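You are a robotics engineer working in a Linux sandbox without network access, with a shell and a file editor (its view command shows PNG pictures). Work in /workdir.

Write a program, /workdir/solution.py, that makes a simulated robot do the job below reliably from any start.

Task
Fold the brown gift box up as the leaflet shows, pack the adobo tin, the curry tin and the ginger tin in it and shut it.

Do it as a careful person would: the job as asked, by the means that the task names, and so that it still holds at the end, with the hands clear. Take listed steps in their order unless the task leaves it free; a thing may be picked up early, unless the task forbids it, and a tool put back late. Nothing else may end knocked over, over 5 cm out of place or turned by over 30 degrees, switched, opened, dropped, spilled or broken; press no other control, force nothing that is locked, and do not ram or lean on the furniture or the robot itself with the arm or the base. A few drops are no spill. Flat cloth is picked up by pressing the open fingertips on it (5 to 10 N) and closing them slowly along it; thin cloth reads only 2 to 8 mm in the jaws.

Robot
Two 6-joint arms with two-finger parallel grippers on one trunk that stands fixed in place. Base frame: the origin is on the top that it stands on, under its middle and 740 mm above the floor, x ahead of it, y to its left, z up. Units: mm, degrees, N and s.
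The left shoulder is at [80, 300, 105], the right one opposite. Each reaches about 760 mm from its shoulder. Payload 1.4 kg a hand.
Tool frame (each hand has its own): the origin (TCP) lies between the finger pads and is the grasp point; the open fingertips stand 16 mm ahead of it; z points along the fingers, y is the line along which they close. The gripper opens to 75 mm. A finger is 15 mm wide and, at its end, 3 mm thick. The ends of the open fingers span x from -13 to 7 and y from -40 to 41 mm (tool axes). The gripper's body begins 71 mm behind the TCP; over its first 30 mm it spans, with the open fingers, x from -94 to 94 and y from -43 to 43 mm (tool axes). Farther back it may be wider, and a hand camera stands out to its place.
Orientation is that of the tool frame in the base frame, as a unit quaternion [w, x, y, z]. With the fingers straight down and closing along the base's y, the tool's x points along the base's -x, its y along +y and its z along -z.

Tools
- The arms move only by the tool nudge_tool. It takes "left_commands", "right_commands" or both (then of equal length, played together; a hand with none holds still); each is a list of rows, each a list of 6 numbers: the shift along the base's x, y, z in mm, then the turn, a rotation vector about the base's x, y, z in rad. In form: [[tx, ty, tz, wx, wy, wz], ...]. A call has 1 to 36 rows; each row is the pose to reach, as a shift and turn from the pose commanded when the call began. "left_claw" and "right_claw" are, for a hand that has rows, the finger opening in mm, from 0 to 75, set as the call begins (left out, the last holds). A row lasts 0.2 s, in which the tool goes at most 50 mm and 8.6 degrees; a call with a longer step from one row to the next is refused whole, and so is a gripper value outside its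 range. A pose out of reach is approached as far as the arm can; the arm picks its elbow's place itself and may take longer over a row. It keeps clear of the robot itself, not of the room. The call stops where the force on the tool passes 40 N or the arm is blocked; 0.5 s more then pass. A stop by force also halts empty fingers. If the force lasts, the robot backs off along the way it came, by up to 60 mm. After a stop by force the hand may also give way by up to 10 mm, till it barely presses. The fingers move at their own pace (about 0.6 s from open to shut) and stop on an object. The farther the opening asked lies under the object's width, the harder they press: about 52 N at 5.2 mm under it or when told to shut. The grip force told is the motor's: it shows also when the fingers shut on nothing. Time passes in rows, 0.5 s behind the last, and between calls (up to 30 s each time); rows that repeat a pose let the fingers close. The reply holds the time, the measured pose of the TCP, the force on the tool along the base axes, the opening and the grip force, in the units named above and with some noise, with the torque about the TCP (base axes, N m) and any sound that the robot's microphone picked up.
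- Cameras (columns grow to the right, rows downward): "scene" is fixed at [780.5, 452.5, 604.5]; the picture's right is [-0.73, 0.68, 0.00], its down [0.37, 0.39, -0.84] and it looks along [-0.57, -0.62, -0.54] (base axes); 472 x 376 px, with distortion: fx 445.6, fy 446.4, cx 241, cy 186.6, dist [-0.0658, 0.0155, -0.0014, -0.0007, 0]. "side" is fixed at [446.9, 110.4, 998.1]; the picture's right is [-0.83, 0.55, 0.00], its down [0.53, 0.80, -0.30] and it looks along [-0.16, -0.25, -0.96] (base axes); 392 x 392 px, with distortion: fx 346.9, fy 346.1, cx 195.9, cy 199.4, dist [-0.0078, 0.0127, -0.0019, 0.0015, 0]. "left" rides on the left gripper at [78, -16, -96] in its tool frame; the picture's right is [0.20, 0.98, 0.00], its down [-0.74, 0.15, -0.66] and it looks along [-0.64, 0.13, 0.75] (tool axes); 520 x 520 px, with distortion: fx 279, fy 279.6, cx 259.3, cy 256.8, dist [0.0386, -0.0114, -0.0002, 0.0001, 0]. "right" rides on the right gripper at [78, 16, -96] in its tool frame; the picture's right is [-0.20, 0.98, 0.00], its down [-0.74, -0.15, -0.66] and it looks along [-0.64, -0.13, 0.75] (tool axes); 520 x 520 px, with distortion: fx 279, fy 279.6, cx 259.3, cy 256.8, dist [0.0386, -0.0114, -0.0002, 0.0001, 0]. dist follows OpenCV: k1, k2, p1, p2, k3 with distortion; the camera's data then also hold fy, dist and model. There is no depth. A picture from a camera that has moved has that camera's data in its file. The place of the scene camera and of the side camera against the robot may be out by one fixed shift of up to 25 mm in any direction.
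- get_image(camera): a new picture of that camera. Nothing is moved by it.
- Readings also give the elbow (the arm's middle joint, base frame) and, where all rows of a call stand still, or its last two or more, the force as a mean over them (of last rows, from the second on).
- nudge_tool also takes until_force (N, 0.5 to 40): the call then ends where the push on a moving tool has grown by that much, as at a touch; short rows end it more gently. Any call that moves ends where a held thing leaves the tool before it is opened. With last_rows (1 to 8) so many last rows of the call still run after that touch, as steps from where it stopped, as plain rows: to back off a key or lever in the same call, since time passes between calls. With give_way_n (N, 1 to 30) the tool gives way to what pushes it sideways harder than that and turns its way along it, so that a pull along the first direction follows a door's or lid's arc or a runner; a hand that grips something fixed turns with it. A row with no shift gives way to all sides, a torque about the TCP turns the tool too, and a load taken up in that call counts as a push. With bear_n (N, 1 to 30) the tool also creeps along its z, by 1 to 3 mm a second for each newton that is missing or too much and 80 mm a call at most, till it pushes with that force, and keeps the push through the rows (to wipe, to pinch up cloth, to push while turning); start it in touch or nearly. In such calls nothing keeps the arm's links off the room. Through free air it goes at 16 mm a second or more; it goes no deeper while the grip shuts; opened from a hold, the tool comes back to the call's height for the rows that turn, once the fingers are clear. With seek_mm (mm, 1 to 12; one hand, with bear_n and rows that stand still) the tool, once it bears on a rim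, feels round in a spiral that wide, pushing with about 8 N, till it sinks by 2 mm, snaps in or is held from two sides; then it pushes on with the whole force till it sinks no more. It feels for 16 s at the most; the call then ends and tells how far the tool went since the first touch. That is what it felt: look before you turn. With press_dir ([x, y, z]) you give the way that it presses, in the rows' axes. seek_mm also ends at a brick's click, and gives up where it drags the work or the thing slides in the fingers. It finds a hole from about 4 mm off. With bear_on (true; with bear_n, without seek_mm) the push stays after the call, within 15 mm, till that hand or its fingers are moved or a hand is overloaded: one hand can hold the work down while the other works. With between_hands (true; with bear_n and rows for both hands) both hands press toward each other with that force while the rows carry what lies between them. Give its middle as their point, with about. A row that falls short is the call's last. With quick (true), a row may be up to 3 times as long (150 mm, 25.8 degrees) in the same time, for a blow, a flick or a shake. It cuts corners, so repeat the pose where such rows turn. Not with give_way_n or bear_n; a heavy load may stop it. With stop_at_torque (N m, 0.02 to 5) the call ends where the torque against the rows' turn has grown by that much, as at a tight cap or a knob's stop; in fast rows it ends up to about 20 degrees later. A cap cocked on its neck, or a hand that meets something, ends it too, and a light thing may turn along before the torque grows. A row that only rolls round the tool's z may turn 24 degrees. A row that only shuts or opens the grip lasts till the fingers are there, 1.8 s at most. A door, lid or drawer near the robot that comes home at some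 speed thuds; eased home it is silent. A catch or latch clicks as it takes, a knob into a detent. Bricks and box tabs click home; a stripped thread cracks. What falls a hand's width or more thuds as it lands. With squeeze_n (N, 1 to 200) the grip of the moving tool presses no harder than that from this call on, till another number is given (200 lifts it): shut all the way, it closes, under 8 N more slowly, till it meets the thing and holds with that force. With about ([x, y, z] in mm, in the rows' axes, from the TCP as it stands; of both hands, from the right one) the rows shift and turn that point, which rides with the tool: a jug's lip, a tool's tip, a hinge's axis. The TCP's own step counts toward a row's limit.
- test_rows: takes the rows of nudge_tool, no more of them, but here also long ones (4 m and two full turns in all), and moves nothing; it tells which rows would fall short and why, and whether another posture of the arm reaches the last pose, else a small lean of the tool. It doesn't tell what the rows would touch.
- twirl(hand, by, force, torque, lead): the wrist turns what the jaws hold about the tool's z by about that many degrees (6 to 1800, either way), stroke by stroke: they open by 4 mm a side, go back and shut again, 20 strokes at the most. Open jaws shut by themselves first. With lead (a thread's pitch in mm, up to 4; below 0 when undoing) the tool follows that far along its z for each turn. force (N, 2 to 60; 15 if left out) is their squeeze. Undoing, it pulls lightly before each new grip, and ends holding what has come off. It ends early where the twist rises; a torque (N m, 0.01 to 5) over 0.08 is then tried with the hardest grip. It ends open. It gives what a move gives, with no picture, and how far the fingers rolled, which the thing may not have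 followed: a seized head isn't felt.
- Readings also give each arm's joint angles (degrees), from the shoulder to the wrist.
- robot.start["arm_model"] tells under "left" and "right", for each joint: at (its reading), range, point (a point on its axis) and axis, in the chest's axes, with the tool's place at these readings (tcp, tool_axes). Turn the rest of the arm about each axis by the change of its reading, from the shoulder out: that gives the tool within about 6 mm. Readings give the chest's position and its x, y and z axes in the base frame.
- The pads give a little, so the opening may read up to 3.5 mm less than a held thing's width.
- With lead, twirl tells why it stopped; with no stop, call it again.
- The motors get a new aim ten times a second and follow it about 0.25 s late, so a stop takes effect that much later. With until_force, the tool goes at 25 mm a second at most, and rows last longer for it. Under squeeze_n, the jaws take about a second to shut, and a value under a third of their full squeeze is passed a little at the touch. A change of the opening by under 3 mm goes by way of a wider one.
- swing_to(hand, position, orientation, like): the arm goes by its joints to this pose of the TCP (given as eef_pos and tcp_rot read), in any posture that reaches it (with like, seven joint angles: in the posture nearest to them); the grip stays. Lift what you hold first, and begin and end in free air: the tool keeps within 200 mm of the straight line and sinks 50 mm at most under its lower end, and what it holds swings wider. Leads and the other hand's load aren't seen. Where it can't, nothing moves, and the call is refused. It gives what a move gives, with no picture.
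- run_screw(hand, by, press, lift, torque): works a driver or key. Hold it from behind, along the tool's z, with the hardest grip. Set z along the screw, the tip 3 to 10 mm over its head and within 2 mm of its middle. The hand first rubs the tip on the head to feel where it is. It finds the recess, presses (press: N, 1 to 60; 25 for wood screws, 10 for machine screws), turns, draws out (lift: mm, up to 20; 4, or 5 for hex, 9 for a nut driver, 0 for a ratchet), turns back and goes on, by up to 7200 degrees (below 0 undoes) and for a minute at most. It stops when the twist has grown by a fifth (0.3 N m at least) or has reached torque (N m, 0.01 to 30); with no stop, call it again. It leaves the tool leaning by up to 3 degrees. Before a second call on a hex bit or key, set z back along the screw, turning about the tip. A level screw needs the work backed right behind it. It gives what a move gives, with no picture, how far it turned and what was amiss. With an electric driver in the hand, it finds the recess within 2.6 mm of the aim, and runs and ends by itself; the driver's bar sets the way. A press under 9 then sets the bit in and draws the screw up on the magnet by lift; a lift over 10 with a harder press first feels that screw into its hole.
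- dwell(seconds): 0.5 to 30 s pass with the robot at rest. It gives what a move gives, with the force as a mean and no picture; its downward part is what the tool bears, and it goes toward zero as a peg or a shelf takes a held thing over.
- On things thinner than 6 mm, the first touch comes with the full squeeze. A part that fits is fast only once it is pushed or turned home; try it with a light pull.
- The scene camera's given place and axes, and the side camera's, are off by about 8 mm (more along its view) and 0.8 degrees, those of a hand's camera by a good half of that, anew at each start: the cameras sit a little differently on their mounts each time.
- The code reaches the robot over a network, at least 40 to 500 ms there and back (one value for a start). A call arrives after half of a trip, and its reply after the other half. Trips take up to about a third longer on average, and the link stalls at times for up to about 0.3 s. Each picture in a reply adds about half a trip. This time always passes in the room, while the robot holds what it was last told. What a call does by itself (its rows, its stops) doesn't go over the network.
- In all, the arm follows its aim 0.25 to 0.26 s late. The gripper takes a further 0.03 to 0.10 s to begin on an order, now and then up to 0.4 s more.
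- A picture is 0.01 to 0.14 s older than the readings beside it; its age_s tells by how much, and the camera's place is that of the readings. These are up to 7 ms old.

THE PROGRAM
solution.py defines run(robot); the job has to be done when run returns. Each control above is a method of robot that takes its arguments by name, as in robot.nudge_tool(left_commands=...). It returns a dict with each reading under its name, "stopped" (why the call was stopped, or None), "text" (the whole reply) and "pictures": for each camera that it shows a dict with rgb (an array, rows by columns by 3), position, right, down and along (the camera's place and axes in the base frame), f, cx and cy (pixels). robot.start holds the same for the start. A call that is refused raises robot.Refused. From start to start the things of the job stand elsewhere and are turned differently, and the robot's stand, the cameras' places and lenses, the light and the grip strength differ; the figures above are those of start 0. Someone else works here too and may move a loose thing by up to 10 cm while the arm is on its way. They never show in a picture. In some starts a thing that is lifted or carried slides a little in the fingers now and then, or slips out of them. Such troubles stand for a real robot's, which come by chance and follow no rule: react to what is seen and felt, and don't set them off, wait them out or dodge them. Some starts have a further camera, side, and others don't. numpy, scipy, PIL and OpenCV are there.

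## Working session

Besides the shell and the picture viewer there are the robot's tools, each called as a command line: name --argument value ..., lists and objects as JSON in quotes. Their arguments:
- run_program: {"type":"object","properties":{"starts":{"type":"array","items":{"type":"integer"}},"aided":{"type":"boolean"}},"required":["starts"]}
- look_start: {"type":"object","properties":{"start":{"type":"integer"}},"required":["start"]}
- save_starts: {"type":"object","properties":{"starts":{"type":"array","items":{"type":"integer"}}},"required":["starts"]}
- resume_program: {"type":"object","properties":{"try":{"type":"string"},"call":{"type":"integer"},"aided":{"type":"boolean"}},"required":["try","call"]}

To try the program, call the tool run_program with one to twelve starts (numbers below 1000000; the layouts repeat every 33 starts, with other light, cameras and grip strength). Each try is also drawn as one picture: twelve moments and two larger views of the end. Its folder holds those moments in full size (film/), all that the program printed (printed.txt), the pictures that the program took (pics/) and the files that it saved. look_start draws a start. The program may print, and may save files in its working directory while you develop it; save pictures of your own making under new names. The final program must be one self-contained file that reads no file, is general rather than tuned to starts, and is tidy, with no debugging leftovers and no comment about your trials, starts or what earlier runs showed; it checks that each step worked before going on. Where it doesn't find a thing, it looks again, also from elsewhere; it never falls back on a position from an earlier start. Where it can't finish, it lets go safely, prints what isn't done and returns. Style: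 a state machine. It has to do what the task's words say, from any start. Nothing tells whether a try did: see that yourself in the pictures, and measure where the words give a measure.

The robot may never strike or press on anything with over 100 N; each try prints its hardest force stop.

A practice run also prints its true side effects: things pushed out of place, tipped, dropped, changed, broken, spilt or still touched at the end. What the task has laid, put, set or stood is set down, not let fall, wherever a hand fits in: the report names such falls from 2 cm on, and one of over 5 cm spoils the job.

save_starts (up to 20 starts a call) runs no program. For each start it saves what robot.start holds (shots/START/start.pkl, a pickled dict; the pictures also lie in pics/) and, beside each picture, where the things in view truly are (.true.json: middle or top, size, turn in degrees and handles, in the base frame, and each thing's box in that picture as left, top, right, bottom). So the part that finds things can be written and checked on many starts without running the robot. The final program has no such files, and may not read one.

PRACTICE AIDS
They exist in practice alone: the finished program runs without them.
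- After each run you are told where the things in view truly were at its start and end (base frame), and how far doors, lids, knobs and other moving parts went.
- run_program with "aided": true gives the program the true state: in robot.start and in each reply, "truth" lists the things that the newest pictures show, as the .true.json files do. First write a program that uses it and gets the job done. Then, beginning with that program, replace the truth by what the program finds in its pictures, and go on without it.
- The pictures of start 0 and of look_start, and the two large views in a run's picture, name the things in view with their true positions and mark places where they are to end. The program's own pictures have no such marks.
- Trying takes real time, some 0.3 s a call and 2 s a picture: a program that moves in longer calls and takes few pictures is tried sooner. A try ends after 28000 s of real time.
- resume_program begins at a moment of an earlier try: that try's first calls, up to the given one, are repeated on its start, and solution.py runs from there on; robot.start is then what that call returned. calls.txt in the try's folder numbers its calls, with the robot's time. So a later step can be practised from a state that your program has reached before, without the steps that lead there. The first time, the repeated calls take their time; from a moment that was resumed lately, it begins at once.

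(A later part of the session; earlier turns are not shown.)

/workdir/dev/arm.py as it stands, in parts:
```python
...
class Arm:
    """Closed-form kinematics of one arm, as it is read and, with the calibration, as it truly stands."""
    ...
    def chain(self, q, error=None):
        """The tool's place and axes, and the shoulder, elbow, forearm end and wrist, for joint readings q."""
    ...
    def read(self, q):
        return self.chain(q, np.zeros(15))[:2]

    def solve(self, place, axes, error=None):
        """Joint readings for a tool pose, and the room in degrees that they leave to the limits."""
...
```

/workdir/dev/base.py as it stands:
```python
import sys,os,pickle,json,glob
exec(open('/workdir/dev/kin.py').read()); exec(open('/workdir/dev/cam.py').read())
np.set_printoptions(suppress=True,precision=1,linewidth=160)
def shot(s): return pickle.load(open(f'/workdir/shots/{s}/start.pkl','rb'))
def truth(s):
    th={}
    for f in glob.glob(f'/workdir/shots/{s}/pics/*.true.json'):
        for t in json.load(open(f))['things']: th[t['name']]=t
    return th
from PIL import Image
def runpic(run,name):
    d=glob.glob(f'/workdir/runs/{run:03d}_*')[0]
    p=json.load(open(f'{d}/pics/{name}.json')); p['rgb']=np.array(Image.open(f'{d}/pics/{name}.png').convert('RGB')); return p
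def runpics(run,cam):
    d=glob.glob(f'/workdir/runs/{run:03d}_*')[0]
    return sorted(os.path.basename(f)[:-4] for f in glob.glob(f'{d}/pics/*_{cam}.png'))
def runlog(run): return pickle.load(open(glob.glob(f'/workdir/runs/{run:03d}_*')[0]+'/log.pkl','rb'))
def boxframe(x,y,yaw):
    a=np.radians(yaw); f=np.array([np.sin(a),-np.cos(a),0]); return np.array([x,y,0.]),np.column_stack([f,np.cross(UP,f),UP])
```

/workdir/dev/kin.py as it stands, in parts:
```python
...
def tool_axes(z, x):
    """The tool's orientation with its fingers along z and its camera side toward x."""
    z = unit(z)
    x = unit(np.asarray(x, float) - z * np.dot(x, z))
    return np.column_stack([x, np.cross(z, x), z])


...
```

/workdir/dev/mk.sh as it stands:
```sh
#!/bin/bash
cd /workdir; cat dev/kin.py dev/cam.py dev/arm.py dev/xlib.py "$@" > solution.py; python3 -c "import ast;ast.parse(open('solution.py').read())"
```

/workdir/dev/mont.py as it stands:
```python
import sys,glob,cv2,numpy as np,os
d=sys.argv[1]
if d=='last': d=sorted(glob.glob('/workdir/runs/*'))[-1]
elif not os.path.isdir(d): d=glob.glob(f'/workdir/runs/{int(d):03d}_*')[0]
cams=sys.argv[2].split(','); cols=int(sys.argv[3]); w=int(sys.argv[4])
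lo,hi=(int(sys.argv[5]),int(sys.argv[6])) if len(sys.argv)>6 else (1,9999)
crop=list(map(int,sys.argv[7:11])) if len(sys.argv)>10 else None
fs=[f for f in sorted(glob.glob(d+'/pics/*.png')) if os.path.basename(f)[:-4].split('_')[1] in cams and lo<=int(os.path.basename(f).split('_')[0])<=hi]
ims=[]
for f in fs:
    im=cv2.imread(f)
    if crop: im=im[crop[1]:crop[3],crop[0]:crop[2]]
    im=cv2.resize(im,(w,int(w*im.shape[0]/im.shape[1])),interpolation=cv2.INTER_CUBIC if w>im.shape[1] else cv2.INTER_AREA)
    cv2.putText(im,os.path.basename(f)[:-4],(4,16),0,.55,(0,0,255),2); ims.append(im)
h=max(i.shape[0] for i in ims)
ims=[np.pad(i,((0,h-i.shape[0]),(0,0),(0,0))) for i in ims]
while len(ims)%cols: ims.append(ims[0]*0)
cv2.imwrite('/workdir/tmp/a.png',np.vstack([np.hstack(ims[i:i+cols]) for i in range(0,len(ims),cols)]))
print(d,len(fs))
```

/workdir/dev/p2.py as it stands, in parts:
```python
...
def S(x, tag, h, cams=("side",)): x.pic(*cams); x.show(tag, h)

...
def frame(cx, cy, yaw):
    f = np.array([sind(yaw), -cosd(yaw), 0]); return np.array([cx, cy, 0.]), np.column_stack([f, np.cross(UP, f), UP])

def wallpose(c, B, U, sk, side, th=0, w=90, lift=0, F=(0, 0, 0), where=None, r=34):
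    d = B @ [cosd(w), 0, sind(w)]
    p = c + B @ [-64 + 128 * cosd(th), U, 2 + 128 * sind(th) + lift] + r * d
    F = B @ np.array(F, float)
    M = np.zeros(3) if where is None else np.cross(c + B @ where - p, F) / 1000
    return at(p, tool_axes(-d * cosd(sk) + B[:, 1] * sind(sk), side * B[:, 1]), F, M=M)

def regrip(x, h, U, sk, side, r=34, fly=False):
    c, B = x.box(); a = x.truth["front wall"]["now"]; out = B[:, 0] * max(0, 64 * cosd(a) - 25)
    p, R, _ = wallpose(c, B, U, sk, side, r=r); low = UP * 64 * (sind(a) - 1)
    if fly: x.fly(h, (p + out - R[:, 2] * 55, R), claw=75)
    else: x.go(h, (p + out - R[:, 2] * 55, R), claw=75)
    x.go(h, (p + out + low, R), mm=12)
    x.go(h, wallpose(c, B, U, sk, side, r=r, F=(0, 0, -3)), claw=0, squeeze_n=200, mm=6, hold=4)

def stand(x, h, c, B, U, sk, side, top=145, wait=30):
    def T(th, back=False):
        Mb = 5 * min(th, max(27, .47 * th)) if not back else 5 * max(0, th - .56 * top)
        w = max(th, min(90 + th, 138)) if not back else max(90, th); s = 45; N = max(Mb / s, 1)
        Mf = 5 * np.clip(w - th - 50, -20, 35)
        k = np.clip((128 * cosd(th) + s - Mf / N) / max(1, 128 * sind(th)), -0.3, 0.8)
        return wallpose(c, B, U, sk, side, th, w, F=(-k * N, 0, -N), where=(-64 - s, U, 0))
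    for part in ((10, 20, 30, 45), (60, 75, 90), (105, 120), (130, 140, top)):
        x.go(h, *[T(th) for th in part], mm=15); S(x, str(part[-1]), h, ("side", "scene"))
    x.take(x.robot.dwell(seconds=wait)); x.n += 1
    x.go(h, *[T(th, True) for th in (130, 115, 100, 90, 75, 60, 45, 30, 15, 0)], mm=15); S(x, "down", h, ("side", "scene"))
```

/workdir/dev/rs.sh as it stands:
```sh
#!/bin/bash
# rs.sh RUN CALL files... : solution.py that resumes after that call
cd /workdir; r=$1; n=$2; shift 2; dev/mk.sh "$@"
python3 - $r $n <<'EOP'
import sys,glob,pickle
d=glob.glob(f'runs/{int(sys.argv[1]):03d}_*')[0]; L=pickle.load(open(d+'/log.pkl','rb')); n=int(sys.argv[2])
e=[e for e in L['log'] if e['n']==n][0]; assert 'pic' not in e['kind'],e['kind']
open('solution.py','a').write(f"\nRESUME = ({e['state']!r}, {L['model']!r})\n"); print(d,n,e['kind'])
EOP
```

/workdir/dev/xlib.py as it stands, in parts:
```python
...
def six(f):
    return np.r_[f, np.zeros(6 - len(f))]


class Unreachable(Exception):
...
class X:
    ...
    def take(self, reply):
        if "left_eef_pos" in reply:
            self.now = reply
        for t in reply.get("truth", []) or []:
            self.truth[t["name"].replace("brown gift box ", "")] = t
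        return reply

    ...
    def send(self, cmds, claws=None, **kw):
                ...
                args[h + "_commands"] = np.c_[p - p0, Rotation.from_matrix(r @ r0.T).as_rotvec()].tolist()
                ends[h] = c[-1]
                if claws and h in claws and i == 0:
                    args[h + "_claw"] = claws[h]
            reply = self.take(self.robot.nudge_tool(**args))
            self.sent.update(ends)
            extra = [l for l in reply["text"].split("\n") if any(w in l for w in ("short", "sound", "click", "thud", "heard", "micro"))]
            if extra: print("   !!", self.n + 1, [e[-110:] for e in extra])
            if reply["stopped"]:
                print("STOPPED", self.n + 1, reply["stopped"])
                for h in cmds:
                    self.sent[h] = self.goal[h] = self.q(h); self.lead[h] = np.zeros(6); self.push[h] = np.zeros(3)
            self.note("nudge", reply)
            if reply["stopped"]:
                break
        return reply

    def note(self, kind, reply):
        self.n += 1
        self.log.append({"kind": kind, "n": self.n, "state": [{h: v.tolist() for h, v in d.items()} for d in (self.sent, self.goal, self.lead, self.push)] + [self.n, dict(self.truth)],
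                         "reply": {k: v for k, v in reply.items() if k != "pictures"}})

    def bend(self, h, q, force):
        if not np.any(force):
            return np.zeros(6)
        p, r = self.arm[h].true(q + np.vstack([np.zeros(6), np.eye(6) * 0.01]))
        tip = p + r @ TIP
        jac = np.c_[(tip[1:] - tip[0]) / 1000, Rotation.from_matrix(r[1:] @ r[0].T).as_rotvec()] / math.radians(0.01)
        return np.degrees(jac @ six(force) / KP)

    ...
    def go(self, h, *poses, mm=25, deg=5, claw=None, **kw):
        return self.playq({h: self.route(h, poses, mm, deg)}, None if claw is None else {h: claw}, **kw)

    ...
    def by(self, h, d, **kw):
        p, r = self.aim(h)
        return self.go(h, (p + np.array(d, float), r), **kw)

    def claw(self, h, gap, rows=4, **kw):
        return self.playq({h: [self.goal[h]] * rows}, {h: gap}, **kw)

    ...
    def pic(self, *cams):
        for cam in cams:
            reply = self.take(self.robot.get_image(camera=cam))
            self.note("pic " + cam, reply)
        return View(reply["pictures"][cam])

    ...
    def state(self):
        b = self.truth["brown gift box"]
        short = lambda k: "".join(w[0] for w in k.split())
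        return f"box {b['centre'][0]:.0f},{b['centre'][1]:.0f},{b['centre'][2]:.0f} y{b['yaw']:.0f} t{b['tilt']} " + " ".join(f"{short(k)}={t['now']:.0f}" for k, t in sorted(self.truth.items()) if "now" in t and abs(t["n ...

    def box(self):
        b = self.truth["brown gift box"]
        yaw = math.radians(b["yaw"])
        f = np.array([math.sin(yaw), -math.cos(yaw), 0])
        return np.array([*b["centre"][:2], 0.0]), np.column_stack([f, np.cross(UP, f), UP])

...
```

resume_program --try "028_start24" --call 44 --aided true

```text
start 24: the program ran to its end; ended at 136 s after 27 calls; force stops 2, the hardest at 40 N; side effects: none; picture: runs/029_start24/film.png
truly, at the start (base frame, mm): brown gift box middle [325.0, 6.0, 2.0], turned 112.0 degrees; adobo tin middle [277.0, 308.0, 17.0], turned 20.0 degrees; brown gift box inside top [321.0, 4.0, 3.0], turned 112.0 degrees; curry tin middle [234.0, 385.0, 17.0], turned 29.0 degrees; ginger tin middle [192.0, 462.0, 17.0], turned 38.0 degrees; brown gift box left inner wall middle [401.0, -187.0, 2.0], turned to 0.0 degrees (shut 90.0, open 0.0); brown gift box left wall top middle [388.0, -154.0, 2.0], turned to 0.0 degrees (shut 90.0, open 0.0); brown gift box left outer wall middle [375.0, -121.0, 2.0], turned to 0.0 degrees (shut 90.0, open 0.0); brown gift box left back ear middle [284.0, -149.0, 2.0], turned to 0.0 degrees (shut 90.0, open 0.0); brown gift box left front ear middle [461.0, -79.0, 2.0], turned to -0.0 degrees (shut 90.0, open 0.0); white tin board middle [234.0, 385.0, 4.0], turned 29.0 degrees; brown gift box left lid wing middle [189.0, -173.0, 2.0], turned to 0.0 degrees (shut 90.0, open 0.0); brown gift box back wall middle [235.0, -30.0, 2.0], turned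 to -0.0 degrees (shut 90.0, open 0.0); brown gift box front wall middle [414.0, 41.0, 2.0], turned to 0.0 degrees (shut 90.0, open 0.0); brown gift box lid middle [147.0, -65.0, 2.0], turned to -0.0 degrees (shut 90.0, open 0.0); brown gift box tuck flap middle [62.0, -99.0, 2.0], turned to -0.0 degrees (shut 90.0, open 0.0)
truly, at the end (base frame, mm): brown gift box middle [286.0, -212.0, 2.0], turned 92.0 degrees; adobo tin middle [277.0, 308.0, 17.0], turned 20.0 degrees; brown gift box inside top [282.0, -212.0, 3.0], turned 92.0 degrees; curry tin middle [234.0, 385.0, 17.0], turned 29.0 degrees; ginger tin middle [192.0, 462.0, 17.0], turned 38.0 degrees; brown gift box front wall middle [380.0, -208.0, 13.0], turned to 20.7 degrees (shut 90.0, open 0.0); brown gift box left front ear middle [384.0, -337.0, 13.0], turned to 0.7 degrees (shut 90.0, open 0.0); brown gift box left outer wall middle [291.0, -348.0, 2.0], turned to 0.1 degrees (shut 90.0, open 0.0); brown gift box right front ear middle [374.0, -80.0, 13.0], turned to 0.0 degrees (shut 90.0, open 0.0); brown gift box left wall top middle [293.0, -384.0, 2.0], turned to -0.1 degrees (shut 90.0, open 0.0); brown gift box back wall middle [189.0, -216.0, 2.0], turned to 0.0 degrees (shut 90.0, open 0.0); brown gift box right outer wall middle [280.0, -76.0, 2.0], turned to 0.1 degrees (shut 90.0, open 0.0); white tin board middle [234.0, 385.0, 4.0], turned 29.0 degrees; brown gift box left inner wall middle [294.0, -419.0, 2.0], turned to -0.1 degrees (shut 90.0, open 0.0); brown gift box left back ear middle [196.0, -344.0, 2.0], turned to 0.5 degrees (shut 90.0, open 0.0); brown gift box right wall top middle [279.0, -40.0, 2.0], turned to -0.1 degrees (shut 90.0, open 0.0)
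truly, parts that move: brown gift box left inner wall turns from 90 (shut) to 0 (open) degrees: 0 at the start, -0.1 to 0 on the way, -0.1 at the end; brown gift box left wall top turns from 90 (shut) to 0 (open) degrees: 0 at the start, -0.1 to 0 on the way, -0.1 at the end; brown gift box left outer wall turns from 90 (shut) to 0 (open) degrees: 0 at the start, 0 to 1.1 on the way, 0.1 at the end; brown gift box left back ear turns from 90 (shut) to 0 (open) degrees: 0 at the start, 0 to 0.5 on the way, 0.5 at the end; brown gift box left front ear turns from 90 (shut) to 0 (open) degrees: -0 at the start, -0.1 to 0.9 on the way, 0.7 at the end; brown gift box left lid wing turns from 90 (shut) to 0 (open) degrees: 0 at the start, 0 to 0.2 on the way, 0.2 at the end; brown gift box back wall turns from 90 (shut) to 0 (open) degrees: -0 at the start, -2.1 to -0 on the way, 0 at the end; brown gift box front wall turns from 90 (shut) to 0 (open) degrees: 0 at the start, 0 to 53.4 on the way, 20.7 at the end
STOPPED 46 stopped in row 1 (right hand): the force on the tool passed its limit at 40 N (the readings are from after the stop); the commanded pose is now the measured one
48 let go r tip=[122.7 -39.1  44.1] err=[-1.5  0.6 -2.7] rot=[-0.  0.  0.] gap=54 box 308,-221,2 y94 t0 fw=17 lfe=1 low=1 row=1
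STOPPED 51 stopped in row 2 (right hand): the force on the tool passed its limit at 40 N (the readings are from after the stop); the commanded pose is now the measured one
53 grip r tip=[100.  -37.2   9. ] err=[0. 0. 0.] rot=[0. 0. 0.] gap=68 box 306,-213,2 y93 t0 fw=19 lfe=1 row=1
55 moved r tip=[188.2 -44.7  34.4] err=[-3.6 -4.4 -1.6] rot=[-1.  1.  0.] gap=68 box 286,-212,2 y92 t0 fw=21 lfe=1
58 45 r tip=[106.2 -25.5  83.4] err=[-26.7  -3.3 -33.1] rot=[-1.  8. -0.] gap=68 box 286,-212,2 y92 t0 fw=21 lfe=1
61 90 r tip=[ 17.1  -4.8 111.5] err=[-28.1  -9.3 -41.3] rot=[-2. 10.  0.] gap=68 box 286,-212,2 y92 t0 fw=21 lfe=1
64 120 r tip=[-36.7  10.3 103.8] err=[-20.7 -13.  -31.8] rot=[-4.  8.  1.] gap=68 box 286,-212,2 y92 t0 fw=21 lfe=1
   !! 65 ["hed as far as the arm can: row 3 (row 3: the arm would meet the robot's body; short by 4.0 mm and 0.0 degrees)"]
67 145 r tip=[-56.4  18.9  86.7] err=[  1.1 -17.   -8.2] rot=[-2. 13.  1.] gap=68 box 286,-212,2 y92 t0 fw=21 lfe=1
   !! 69 ['ar as the arm can: row 15 (row 15: joint 4 at its end (1 is at the shoulder); short by 4.0 mm and 1.0 degrees)']
71 down r tip=[ 75.2 -18.9 182.1] err=[-116.5   21.4  146.1] rot=[-1.  7.  1.] gap=68 box 286,-212,2 y92 t0 fw=21 lfe=1
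```

```bash
cd /workdir; python3 dev/mont.py last scene 3 500 1 99 80 20 420 280
```

```text
/workdir/runs/029_start24 5
```

View /workdir/tmp/a.png

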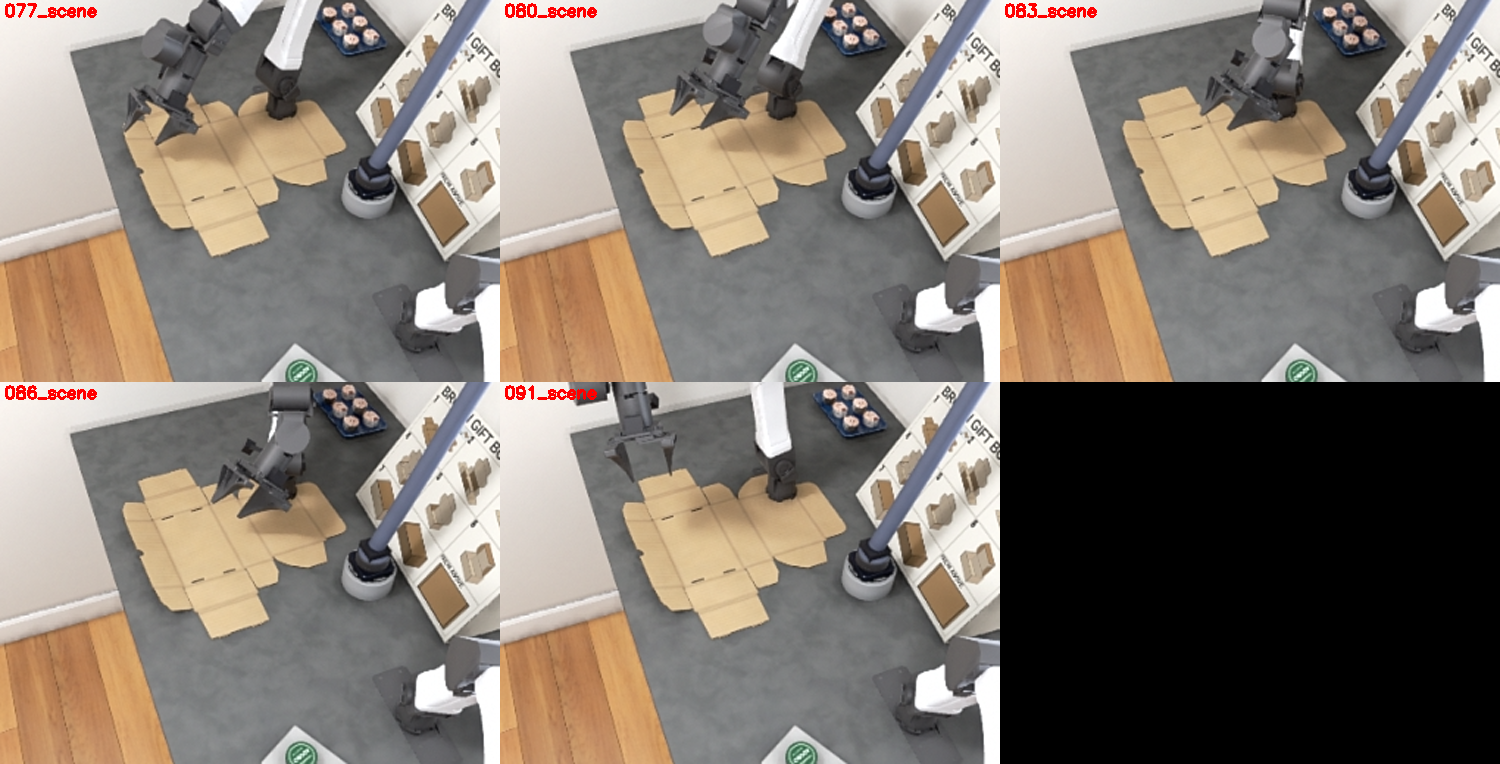

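```bash
cd /workdir; python3 - <<'E'
s=open('dev/xlib.py').read()
s=s.replace('''            if reply["stopped"]:
                break
        return reply
''','''            if reply["stopped"] and "until_force" not in kw:
                self.pic("side", "scene"); print(self.state()); raise Unreachable("stopped")
            if reply["stopped"]:
                break
        return reply

    def relax(self, h, force=None):
        q = self.q(h)
        self.goal[h], self.push[h], self.lead[h] = q, six(force if force is not None else [0, 0, 0]), np.zeros(6)
        q = q + self.bend(h, q, self.push[h])
        self.send({h: [self.sent[h] + (q - self.sent[h]) * t for t in (0.34, 0.67, 1)]})

    def dwell(self, seconds):
        self.note("dwell", self.take(self.robot.dwell(seconds=seconds)))
''')
open('dev/xlib.py','w').write(s)
s=open('dev/p2.py').read()
s=s.replace("x.take(x.robot.dwell(seconds=wait)); x.n += 1","x.dwell(wait)")
open('dev/p2.py','w').write(s)
E
cat > dev/e14.py <<'E'

def main(x):
    x.pic("side"); h = "right"; U = -30; sk = 30; side = -1
    x.relax(h); x.claw(h, 75); x.by(h, [10, 0, 20]); S(x, "let go", h)
    regrip(x, h, U, sk, side); S(x, "grip", h, ("side", h))
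    c, B = x.box(); c2, B2 = frame(460, -220, 75)
    x.go(h, wallpose(c, B, U, sk, side, lift=10), wallpose(c2, B2, U, sk, side, lift=10), wallpose(c2, B2, U, sk, side), mm=12); S(x, "moved", h)
    stand(x, h, c2, B2, U, sk, side)
    r = x.robot.test_rows(right_commands=[[-20 * i, 15 * i, 0, 0, 0, 0] for i in range(1, 25)]); print({k: v for k, v in r.items()})
E
dev/rs.sh 28 44 dev/p2.py dev/e14.py; rm tmp/a.png
```

```text
runs/028_start24 44 nudge
```

resume_program --try "028_start24" --call 44 --aided true

```text
start 24: the program ran to its end; ended at 144 s after 29 calls; force stops 0; side effects: gift box front is still touched; picture: runs/030_start24/film.png
truly, at the start (base frame, mm): brown gift box middle [325.0, 6.0, 2.0], turned 112.0 degrees; adobo tin middle [277.0, 308.0, 17.0], turned 20.0 degrees; brown gift box inside top [321.0, 4.0, 3.0], turned 112.0 degrees; curry tin middle [234.0, 385.0, 17.0], turned 29.0 degrees; ginger tin middle [192.0, 462.0, 17.0], turned 38.0 degrees; brown gift box left inner wall middle [401.0, -187.0, 2.0], turned to 0.0 degrees (shut 90.0, open 0.0); brown gift box left wall top middle [388.0, -154.0, 2.0], turned to 0.0 degrees (shut 90.0, open 0.0); brown gift box left outer wall middle [375.0, -121.0, 2.0], turned to 0.0 degrees (shut 90.0, open 0.0); brown gift box left back ear middle [284.0, -149.0, 2.0], turned to 0.0 degrees (shut 90.0, open 0.0); brown gift box left front ear middle [461.0, -79.0, 2.0], turned to -0.0 degrees (shut 90.0, open 0.0); white tin board middle [234.0, 385.0, 4.0], turned 29.0 degrees; brown gift box left lid wing middle [189.0, -173.0, 2.0], turned to 0.0 degrees (shut 90.0, open 0.0); brown gift box back wall middle [235.0, -30.0, 2.0], turned to -0.0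 degrees (shut 90.0, open 0.0); brown gift box front wall middle [414.0, 41.0, 2.0], turned to 0.0 degrees (shut 90.0, open 0.0); brown gift box lid middle [147.0, -65.0, 2.0], turned to -0.0 degrees (shut 90.0, open 0.0); brown gift box tuck flap middle [62.0, -99.0, 2.0], turned to -0.0 degrees (shut 90.0, open 0.0)
truly, at the end (base frame, mm): brown gift box middle [459.0, -221.0, 7.0], turned 75.0 degrees; adobo tin middle [277.0, 308.0, 17.0], turned 20.0 degrees; brown gift box inside top [455.0, -220.0, 8.0], turned 75.0 degrees; curry tin middle [234.0, 385.0, 17.0], turned 29.0 degrees; ginger tin middle [192.0, 462.0, 17.0], turned 38.0 degrees; brown gift box front wall middle [521.0, -236.0, 43.0], turned to 86.9 degrees (shut 90.0, open 0.0); brown gift box left front ear middle [488.0, -361.0, 43.0], turned to -0.1 degrees (shut 90.0, open 0.0); brown gift box left outer wall middle [425.0, -352.0, 8.0], turned to -1.3 degrees (shut 90.0, open 0.0); brown gift box left wall top middle [416.0, -387.0, 7.0], turned to -0.1 degrees (shut 90.0, open 0.0); brown gift box right front ear middle [553.0, -112.0, 41.0], turned to -0.3 degrees (shut 90.0, open 0.0); brown gift box back wall middle [366.0, -196.0, 4.0], turned to 6.5 degrees (shut 90.0, open 0.0); brown gift box left inner wall middle [407.0, -421.0, 7.0], turned to -0.1 degrees (shut 90.0, open 0.0); brown gift box left back ear middle [335.0, -321.0, 6.0], turned to 0.4 degrees (shut 90.0, open 0.0); brown gift box right outer wall middle [493.0, -89.0, 6.0], turned to 1.1 degrees (shut 90.0, open 0.0); brown gift box right wall top middle [502.0, -54.0, 6.0], turned to 0.9 degrees (shut 90.0, open 0.0); brown gift box right back ear middle [399.0, -72.0, 3.0], turned to 1.2 degrees (shut 90.0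, open 0.0)
truly, parts that move: brown gift box left inner wall turns from 90 (shut) to 0 (open) degrees: 0 at the start, -0.1 to 0 on the way, -0.1 at the end; brown gift box left wall top turns from 90 (shut) to 0 (open) degrees: 0 at the start, -0.1 to 0 on the way, -0.1 at the end; brown gift box left outer wall turns from 90 (shut) to 0 (open) degrees: 0 at the start, -1.3 to 0.6 on the way, -1.3 at the end; brown gift box left back ear turns from 90 (shut) to 0 (open) degrees: 0 at the start, -0.2 to 0.5 on the way, 0.4 at the end; brown gift box left front ear turns from 90 (shut) to 0 (open) degrees: -0 at the start, -0.1 to -0 on the way, -0.1 at the end; brown gift box left lid wing turns from 90 (shut) to 0 (open) degrees: 0 at the start, 0 to 0 on the way, 0 at the end; brown gift box back wall turns from 90 (shut) to 0 (open) degrees: -0 at the start, -0 to 16.9 on the way, 6.5 at the end; brown gift box front wall turns from 90 (shut) to 0 (open) degrees: 0 at the start, 0 to 120.6 on the way, 86.9 at the end
 51.0, 18.0], 'yaw': 29.0, 'tilt': 0, 'foot_top_z': [8.0, 26.0]}, {'name': 'ginger tin', 'centre': [192.0, 462.0, 17.0], 'size': [51.0, 51.0, 18.0], 'yaw': 38.0, 'tilt': 0, 'foot_top_z': [8.0, 26.0]}, {'name': 'brown gift box front wall', 'centre': [521.0, -236.0, 43.0], 'moves': 'turns', 'axis': [-0.25, -0.97, 0.01], 'pivot': [521.0, -237.0, 11.0], 'now': 86.9, 'shut_open': [90.0, 0.0]}, {'name': 'brown gift box left front ear', 'centre': [489.0, -361.0, 43.0], 'handles': [[483.0, -383.0, 40.0]], 'moves': 'turns', 'axis': [0.01, -0.01, -1.0], 'pivot': [496.0, -333.0, 45.0], 'now': -0.1, 'shut_open': [90.0, 0.0]}, {'name': 'brown gift box left outer wall', 'centre': [425.0, -352.0, 8.0], 'moves': 'turns', 'axis': [-0.97, 0.25, -0.06], 'pivot': [433.0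, -321.0, 8.0], 'now': -1.3, 'shut_open': [90.0, 0.0]}, {'name': 'brown gift box left wall top', 'centre': [416.0, -387.0, 7.0], 'moves': 'turns', 'axis': [-0.97, 0.25, -0.06], 'pivot': [417.0, -384.0, 7.0], 'now': -0.1, 'shut_open': [90.0, 0.0]}, {'name': 'brown gift box right front ear', 'centre': [553.0, -112.0, 41.0], 'handles': [[559.0, -89.0, 36.0]], 'moves': 'turns', 'axis': [-0.01, 0.01, 1.0], 'pivot': [546.0, -139.0, 43.0], 'now': -0.3, 'shut_open': [90.0, 0.0]}, {'name': 'brown gift box back wall', 'centre': [366.0, -196.0, 4.0], 'moves': 'turns', 'axis': [0.25, 0.97, -0.01], 'pivot': [397.0, -205.0, 3.0], 'now': 6.5, 'shut_open': [90.0, 0.0]}, {'name': 'brown gift box left inner wall', 'centre': [407.0, -421.0, 7.0], 'handles': [[401.0, -445.0, 6.0]], 'moves': 'turns', 'axis': [-0.97, 0.25, -0.06], 'pivot': [415.0, -390.0, 7.0], 'now': -0.1, 'shut_open': [90.0, 0.0]}, {'name': 'brown gift box left back ear', 'centre': [335.0, -321.0, 6.0], 'handles': [[333.0, -345.0, 6.0]], 'moves': 'turns', 'axis': [-0.97, 0.25, 0.05], 'pivot': [340.0, -293.0, 5.0], 'now': 0.4, 'shut_open': [90.0, 0.0]}, {'name': 'brown gift box right outer wall', 'centre': [493.0, -89.0, 6.0], 'moves': 'turns', 'axis': [0.97, -0.25, 0.06], 'pivot': [485.0, -121.0, 6.0], 'now': 1.1, 'shut_open': [90.0, 0.0]}, {'name': 'brown gift box right wall top', 'centre': [502.0, -54.0, 6.0], 'moves': 'turns', 'axis': [0.97, -0.25, 0.06], 'pivot': [501.0, -58.0, 6.0], 'now': 0.9, 'shut_open': [90.0, 0.0]}, {'name': 'brown gift box right back ear', 'centre': [399.0, -72.0, 3.0], 'handles': [[409.0, -51.0, 3.0]], 'moves': 'turns', 'axis': [0.97, -0.25, -0.05], 'pivot': [390.0, -100.0, 3.0], 'now': 1.2, 'shut_open': [90.0, 0.0]}], 'pictures': {}}
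```

```bash
cd /workdir; python3 dev/mont.py last scene 3 500 1 199 60 20 400 280
```

```text
/workdir/runs/030_start24 5
```

View /workdir/tmp/a.png

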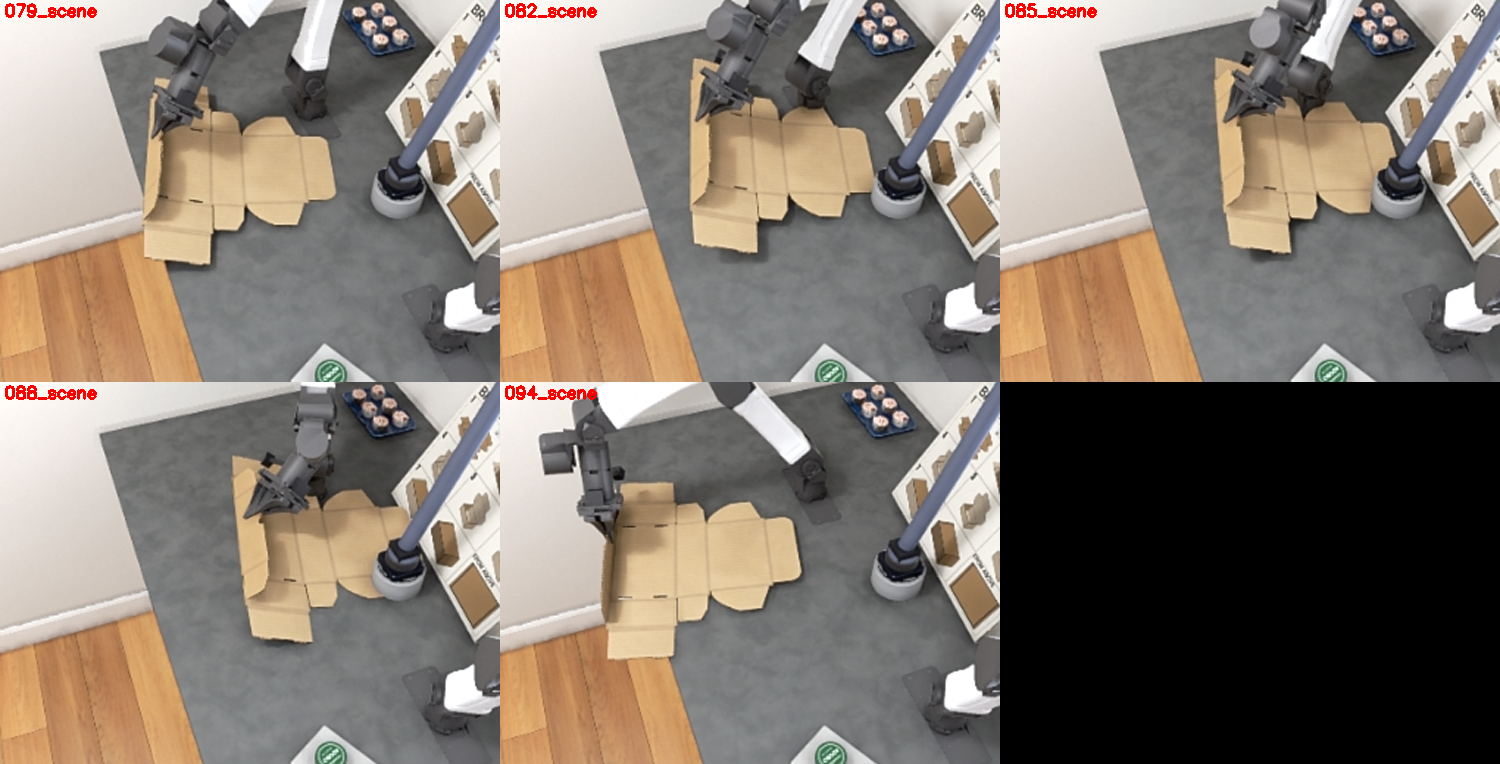

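```bash
cd /workdir; cut -c1-260 runs/030_start24/printed.txt | head -20; grep -o "'text': .\{0,900\}" runs/030_start24/printed.txt | head -3
```

```text
49 let go r tip=[119.7 -40.3  55.8] err=[ 1.4 -0.2 -0.7] rot=[ 0. -0.  0.] gap=75 box 333,-216,2 y93 t0 fw=40
54 grip r tip=[ 66.4 -30.5  30.3] err=[-7.1 -0.3 -5.7] rot=[ 0.  2. -1.] gap=2 box 324,-215,4 y92 t2 bw=2 fw=86
56 moved r tip=[ 68.1 -29.8  37.6] err=[-7.6  1.2  1.6] rot=[ 0.  2. -0.] gap=2 box 449,-216,8 y75 t5 bw=4 fw=83 rbe=1
59 45 r tip=[ 49.9 -27.6  79.4] err=[-29.4  -7.  -37.1] rot=[-1. 10. -0.] gap=2 box 384,-208,41 y74 t17 bw=8 fw=108 rbe=1
62 90 r tip=[ 48.3 -26.3 110.6] err=[-27.7 -11.8 -42.1] rot=[-3. 10. -0.] gap=2 box 297,-191,69 y74 t22 bw=8 fw=106 rbe=1
65 120 r tip=[ 46.7 -25.6 103.7] err=[-18.3  -9.6 -31.9] rot=[-4.  6.  1.] gap=2 box 245,-178,63 y76 t23 bw=9 fw=110 rbe=1
68 145 r tip=[ 45.7 -28.5  64.5] err=[-12.5  -6.9 -30.4] rot=[-3.  5.  2.] gap=2 box 211,-163,32 y76 t20 bw=17 fw=120 rbe=3 row=1
72 down r tip=[ 66.6 -29.7  35.5] err=[ 2.4  0.2 -0.5] rot=[-0. -1.  1.] gap=2 box 459,-221,7 y76 t4 bw=6 fw=87 low=-1 rbe=1 row=1 rwt=1
{'stopped': None, 'text': "right hand would fall short: row 23, 24 (row 23: the arm would meet the robot's body; short by 25.0 mm and 0.0 degrees; no clear posture reaches the last pose from here; it does with the tool turned by [-8.0, 12.0, 5.0] degrees about
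'text': "right hand would fall short: row 23, 24 (row 23: the arm would meet the robot's body; short by 25.0 mm and 0.0 degrees; no clear posture reaches the last pose from here; it does with the tool turned by [-8.0, 12.0, 5.0] degrees about the base axes)", 'right hand would fall short': "row 23, 24 (row 23: the arm would meet the robot's body; short by 25.0 mm and 0.0 degrees; no clear posture reaches the last pose from here; it does with the tool turned by [-8.0, 12.0, 5.0] degrees about the base axes)", 'truth': [{'name': 'brown gift box', 'centre': [459.0, -221.0, 7.0], 'size': [206.0, 128.0, 3.0], 'yaw': 75.0, 'tilt': 4, 'foot_top_z': [0.0, 13.0]}, {'name': 'adobo tin', 'centre': [277.0, 308.0, 17.0], 'size': [51.0, 51.0, 18.0], 'yaw': 20.0, 'tilt': 0, 'foot_top_z': [8.0, 26.0]}, {'name': 'brown gift box inside', 'top': [455.0, -220.0, 8.0], 'size': [162.0, 101.0], 'yaw': 75.0}, {'name': 
```

```bash
cd /workdir
cat > tmp/reach.py <<'E'
exec(open('/workdir/dev/base.py').read()); exec(open('/workdir/dev/arm.py').read())
L=runlog(28); arm={h:Arm(L['model'][h],np.array([0,0,105.])) for h in('left','right')}
cosd=lambda a: math.cos(math.radians(a)); sind=lambda a: math.sin(math.radians(a))
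TH=[0,0,0,15,30,45,60,75,90,110,130,145]; W=[90,120,145,160,172,175,175,175,170,160,152,150]
def path(cx,cy,yaw,U,sk,side):
    c,B=boxframe(cx,cy,yaw); P=[];R=[]
    for th,w in zip(TH,W):
        d=B@[cosd(w),0,sind(w)]
        p=c+B@[-64+128*cosd(th),U,2+128*sind(th)]+34*d
        z=-d*cosd(sk)+B[:,1]*sind(sk); r=tool_axes(z,side*B[:,1]); P.append(p-16*z); R.append(r)
    return np.array(P),np.array(R)
for h in ('right','left'):
  print(h)
  for cx in (420,460):
    for cy in (-300,-250,-200,-150):
      for yaw in (75,90,105):
        best=(-99,)
        for sk in range(-60,61,10):
            for side in(-1,1):
                P,R=path(cx,cy,yaw,0,sk,side); q,room=arm[h].solve(P,R); pts=arm[h].chain(q)[2]
                trunk=np.linalg.norm(pts[:,2:,:2],axis=-1).min()
                sc=min(room.min(),(trunk-130)/3)
                if sc>best[0]: best=(round(sc),sk,side,int(room.argmin()),round(trunk),round(np.linalg.norm(pts[:,3,:2]-arm[h].foot[:2],axis=1).min()))
        print(cx,cy,yaw,best,end=' | ')
      print()
E
python3 tmp/reach.py
```

```text
right
420 -300 75 (9, -10, -1, 7, 159, 168) | 420 -300 90 (9, -30, -1, 7, 180, 137) | 420 -300 105 (9, 10, 1, 7, 417, 168) | 
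420 -250 75 (5, 60, 1, 11, 368, 98) | 420 -250 90 (9, 40, 1, 7, 397, 120) | 420 -250 105 (10, -40, -1, 7, 182, 125) | 
420 -200 75 (4, 20, -1, 4, 144, 169) | 420 -200 90 (9, 50, 1, 8, 379, 112) | 420 -200 105 (11, 30, 1, 7, 394, 138) | 
420 -150 75 (-1, 30, -1, 4, 127, 185) | 420 -150 90 (6, 10, -1, 7, 151, 162) | 420 -150 105 (12, 40, 1, 8, 384, 135) | 
460 -300 75 (11, 50, 1, 11, 399, 133) | 460 -300 90 (7, 20, 1, 0, 387, 123) | 460 -300 105 (11, -50, -1, 11, 259, 133) | 
460 -250 75 (8, 10, -1, 5, 185, 164) | 460 -250 90 (9, 40, 1, 0, 411, 146) | 460 -250 105 (10, -40, -1, 0, 226, 142) | 
460 -200 75 (7, 20, -1, 5, 166, 179) | 460 -200 90 (12, 50, 1, 11, 391, 146) | 460 -200 105 (5, 10, 1, 0, 350, 105) | 
460 -150 75 (7, 30, -1, 5, 151, 195) | 460 -150 90 (6, 20, -1, 8, 198, 135) | 460 -150 105 (4, 10, 1, 0, 315, 85) | 
left
420 -300 75 (-99,) | 420 -300 90 (-35, -60, -1, 0, 165, 436) | 420 -300 105 (-15, -60, 1, 0, 197, 537) | 
420 -250 75 (-59, -60, -1, 0, 203, 357) | 420 -250 90 (-22, -60, 1, 0, 110, 417) | 420 -250 105 (8, -60, 1, 5, 153, 489) | 
420 -200 75 (-17, -60, -1, 0, 215, 314) | 420 -200 90 (-10, -60, 1, 0, 100, 368) | 420 -200 105 (1, -50, 1, 5, 133, 465) | 
420 -150 75 (-3, -60, -1, 0, 234, 273) | 420 -150 90 (-6, -60, 1, 5, 111, 318) | 420 -150 105 (-3, -40, 1, 0, 121, 444) | 
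460 -300 75 (-99,) | 460 -300 90 (-61, -60, -1, 0, 198, 448) | 460 -300 105 (-42, -50, -1, 0, 201, 515) | 
460 -250 75 (-99,) | 460 -250 90 (-30, -60, -1, 0, 188, 402) | 460 -250 105 (-4, -60, 1, 0, 174, 499) | 
460 -200 75 (-75, -60, -1, 0, 244, 337) | 460 -200 90 (-20, -50, -1, 0, 167, 356) | 460 -200 105 (3, -60, 1, 5, 140, 451) | 
460 -150 75 (-42, -60, -1, 0, 260, 300) | 460 -150 90 (4, -60, 1, 0, 141, 327) | 460 -150 105 (-3, -50, 1, 5, 122, 427) | 
```

```bash
cd /workdir; python3 - <<'E'
s=open('dev/p2.py').read()
i=s.index("def stand(")
s=s[:i]+'''def stand(x, h, c, B, U, sk, side, wait=30):
    def T(th, w, Mf, back=False):
        Mb = 5 * min(th, max(27, .47 * th)) if not back else 5 * max(0, th - 82)
        s = 55; N = max(Mb / s, 1 if back else 3)
        if th == 0: return wallpose(c, B, U, sk, side, th, w, F=(0, 0, -4), where=(64 - Mf / 4, U, 0))
        k = np.clip((128 * cosd(th) + s - Mf / N) / max(1, 128 * sind(th)), -0.5, 0.6)
        s = Mf / N + k * 128 * sind(th) - 128 * cosd(th)
        return wallpose(c, B, U, sk, side, th, w, F=(-k * N, 0, -N), where=(-64 - s, U, 0))
    for part in (((0, 120, 270), (0, 145, 340)), ((15, 160, 340), (30, 172, 330), (45, 175, 270)), ((60, 175, 200), (75, 175, 120)), ((90, 170, 20), (110, 160, -120)), ((130, 152, -135), (145, 150, -140))):
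        x.go(h, *[T(*p) for p in part], mm=15); S(x, str(part[-1]), h, ("side", "scene"))
    x.dwell(wait); S(x, "held", h)
    x.go(h, *[T(th, w, 0, True) for th, w in ((130, 150), (110, 150), (90, 140), (60, 125), (30, 105), (10, 95))], wallpose(c, B, U, sk, side), mm=15); S(x, "down", h, ("side", "scene"))
'''
open('dev/p2.py','w').write(s)
E
cat > dev/e14.py <<'E'

def main(x):
    x.pic("side"); h = "right"; U = -10; sk = 40; side = 1
    x.by(h, [0, 0, 30])
    regrip(x, h, -35, sk, side, fly=True); S(x, "grip", h, ("side", h)); U = -35
    c, B = x.box(); c2, B2 = frame(445, -235, 90)
    x.go(h, wallpose(c, B, U, sk, side, lift=10), wallpose(c2, B2, U, sk, side, lift=10), wallpose(c2, B2, U, sk, side), mm=12); S(x, "moved", h)
    stand(x, h, c2, B2, U, sk, side)
E
dev/rs.sh 30 48 dev/p2.py dev/e14.py; rm tmp/a.png
```

```text
runs/030_start24 48 nudge
```

resume_program --try "030_start24" --call 48 --aided true

```text
start 24: the program ran to its end; ended at 156 s after 30 calls; force stops 0; side effects: gift box front is still touched; picture: runs/031_start24/film.png
truly, at the start (base frame, mm): brown gift box middle [325.0, 6.0, 2.0], turned 112.0 degrees; adobo tin middle [277.0, 308.0, 17.0], turned 20.0 degrees; brown gift box inside top [321.0, 4.0, 3.0], turned 112.0 degrees; curry tin middle [234.0, 385.0, 17.0], turned 29.0 degrees; ginger tin middle [192.0, 462.0, 17.0], turned 38.0 degrees; brown gift box left inner wall middle [401.0, -187.0, 2.0], turned to 0.0 degrees (shut 90.0, open 0.0); brown gift box left wall top middle [388.0, -154.0, 2.0], turned to 0.0 degrees (shut 90.0, open 0.0); brown gift box left outer wall middle [375.0, -121.0, 2.0], turned to 0.0 degrees (shut 90.0, open 0.0); brown gift box left back ear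 middle [284.0, -149.0, 2.0], turned to 0.0 degrees (shut 90.0, open 0.0); brown gift box left front ear middle [461.0, -79.0, 2.0], turned to -0.0 degrees (shut 90.0, open 0.0); white tin board middle [234.0, 385.0, 4.0], turned 29.0 degrees; brown gift box left lid wing middle [189.0, -173.0, 2.0], turned to 0.0 degrees (shut 90.0, open 0.0); brown gift box back wall middle [235.0, -30.0, 2.0], turned to -0.0 degrees (shut 90.0, open 0.0); brown gift box front wall middle [414.0, 41.0, 2.0], turned to 0.0 degrees (shut 90.0, open 0.0); brown gift box lid middle [147.0, -65.0, 2.0], turned to -0.0 degrees (shut 90.0, open 0.0); brown gift box tuck flap middle [62.0, -99.0, 2.0], turned to -0.0 degrees (shut 90.0, open 0.0)
truly, at the end (base frame, mm): brown gift box middle [447.0, -222.0, 5.0], turned 89.0 degrees; adobo tin middle [277.0, 308.0, 17.0], turned 20.0 degrees; brown gift box inside top [444.0, -222.0, 7.0], turned 89.0 degrees; curry tin middle [234.0, 385.0, 17.0], turned 29.0 degrees; ginger tin middle [192.0, 462.0, 17.0], turned 38.0 degrees; brown gift box front wall middle [512.0, -223.0, 35.0], turned to 91.3 degrees (shut 90.0, open 0.0); brown gift box left outer wall middle [445.0, -358.0, 8.0], turned to -1.1 degrees (shut 90.0, open 0.0); brown gift box left wall top middle [445.0, -394.0, 8.0], turned to -0.3 degrees (shut 90.0, open 0.0); brown gift box left inner wall middle [444.0, -429.0, 9.0], turned to 1.2 degrees (shut 90.0, open 0.0); brown gift box back wall middle [351.0, -221.0, 13.0], turned to 8.3 degrees (shut 90.0, open 0.0); brown gift box left back ear middle [351.0, -349.0, 17.0], turned to 1.3 degrees (shut 90.0, open 0.0); brown gift box right front ear middle [515.0, -94.0, 30.0], turned to -1.4 degrees (shut 90.0,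 open 0.0); brown gift box right outer wall middle [450.0, -86.0, 2.0], turned to 1.5 degrees (shut 90.0, open 0.0); brown gift box right wall top middle [450.0, -51.0, 2.0], turned to 0.4 degrees (shut 90.0, open 0.0); brown gift box right back ear middle [355.0, -92.0, 11.0], turned to 1.3 degrees (shut 90.0, open 0.0); brown gift box lid middle [258.0, -219.0, 31.0], turned to 0.1 degrees (shut 90.0, open 0.0)
truly, parts that move: brown gift box left inner wall turns from 90 (shut) to 0 (open) degrees: 0 at the start, -0.1 to 1.3 on the way, 1.2 at the end; brown gift box left wall top turns from 90 (shut) to 0 (open) degrees: 0 at the start, -0.3 to 1.9 on the way, -0.3 at the end; brown gift box left outer wall turns from 90 (shut) to 0 (open) degrees: 0 at the start, -1.8 to 0.6 on the way, -1.1 at the end; brown gift box left back ear turns from 90 (shut) to 0 (open) degrees: 0 at the start, 0 to 1.3 on the way, 1.3 at the end; brown gift box left front ear turns from 90 (shut) to 0 (open) degrees: -0 at the start, -5 to 1.3 on the way, -1.2 at the end; brown gift box left lid wing turns from 90 (shut) to 0 (open) degrees: 0 at the start, 0 to 1.4 on the way, 1.3 at the end; brown gift box back wall turns from 90 (shut) to 0 (open) degrees: -0 at the start, -0.3 to 27.6 on the way, 8.3 at the end; brown gift box front wall turns from 90 (shut) to 0 (open) degrees: 0 at the start, 0 to 140.1 on the way, 91.3 at the end
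56 grip r tip=[ 65.1 -47.7  50.7] err=[ 7.3  7.9 14.7] rot=[ 4. -0. -2.] gap=2 box 341,-192,2 y90 t0 fw=91 lbe=1 lfe=1 low=1
58 moved r tip=[ 70.1 -47.6  52.7] err=[-4.9  7.4 16.7] rot=[ 4.  1. -1.] gap=3 box 434,-215,2 y90 t0 fw=88 lbe=1 lfe=1 rbe=1 row=1
61 (0, 145, 340) r tip=[ 27.8 -47.1  35.4] err=[-2.   3.9 13.9] rot=[2. 1. 0.] gap=3 box 455,-217,3 y86 t0 fw=140 lbe=1 lfe=-5 low=-2 lwt=2 rbe=1 rfe=-7
64 (45, 175, 270) r tip=[  5.5 -46.7  87.6] err=[-5.6  3.7 -7.9] rot=[1. 3. 1.] gap=2 box 430,-219,43 y86 t32 bw=28 fw=138 lbe=1 lfe=-4 liw=1 llw=1 low=-1 l=5 rbe=1 rfe=-6
67 (75, 175, 120) r tip=[  5.3 -47.4 118.4] err=[ -3.4   3.  -10.2] rot=[1. 3. 0.] gap=2 box 376,-219,74 y85 t36 bw=22 fw=136 lbe=1 lfe=-3 liw=1 llw=1 low=-1 l=7 rbe=1 rfe=-3
70 (110, 160, -120) r tip=[ 17.1 -43.9 107.7] err=[ -6.1   0.3 -26.2] rot=[-1.  8. -1.] gap=2 box 286,-224,53 y85 t28 bw=18 fw=124 lbe=1 lfe=-1 liw=1 llw=1 low=-1 l=6 rbe=1 rfe=-1
   !! 71 ["ed as far as the arm can: row 6 (row 6: the arm would meet the robot's body; short by 12.0 mm and 1.0 degrees)"]
73 (145, 150, -140) r tip=[ 22.9 -42.1  85.9] err=[ 1.8  0.2 -6.5] rot=[-2.  4.  1.] gap=2 box 227,-227,33 y88 t20 bw=16 fw=126 lbe=1 lfe=-1 liw=1 llw=1 low=-1 l=3 rbe=1 rfe=-1 row=1
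75 held r tip=[ 23.2 -42.2  84.5] err=[ 0.2  0.7 -7.9] rot=[-2.  4.  1.] gap=2 box 226,-226,32 y87 t20 bw=16 fw=127 lbe=1 lfe=-1 liw=1 llw=1 low=-1 l=3 rbe=3 rfe=-1 row=1
78 down r tip=[ 68.9 -42.5  55.7] err=[ 6.   4.4 19.7] rot=[ 2.  1. -1.] gap=2 box 447,-222,5 y89 t3 bw=8 fw=91 lbe=1 lfe=-1 liw=1 llw=1 low=-1 rbe=1 rfe=-1 row=2
```

```bash
cd /workdir; python3 dev/mont.py last scene 3 500 1 199 60 20 400 280
```

```text
/workdir/runs/031_start24 6
```

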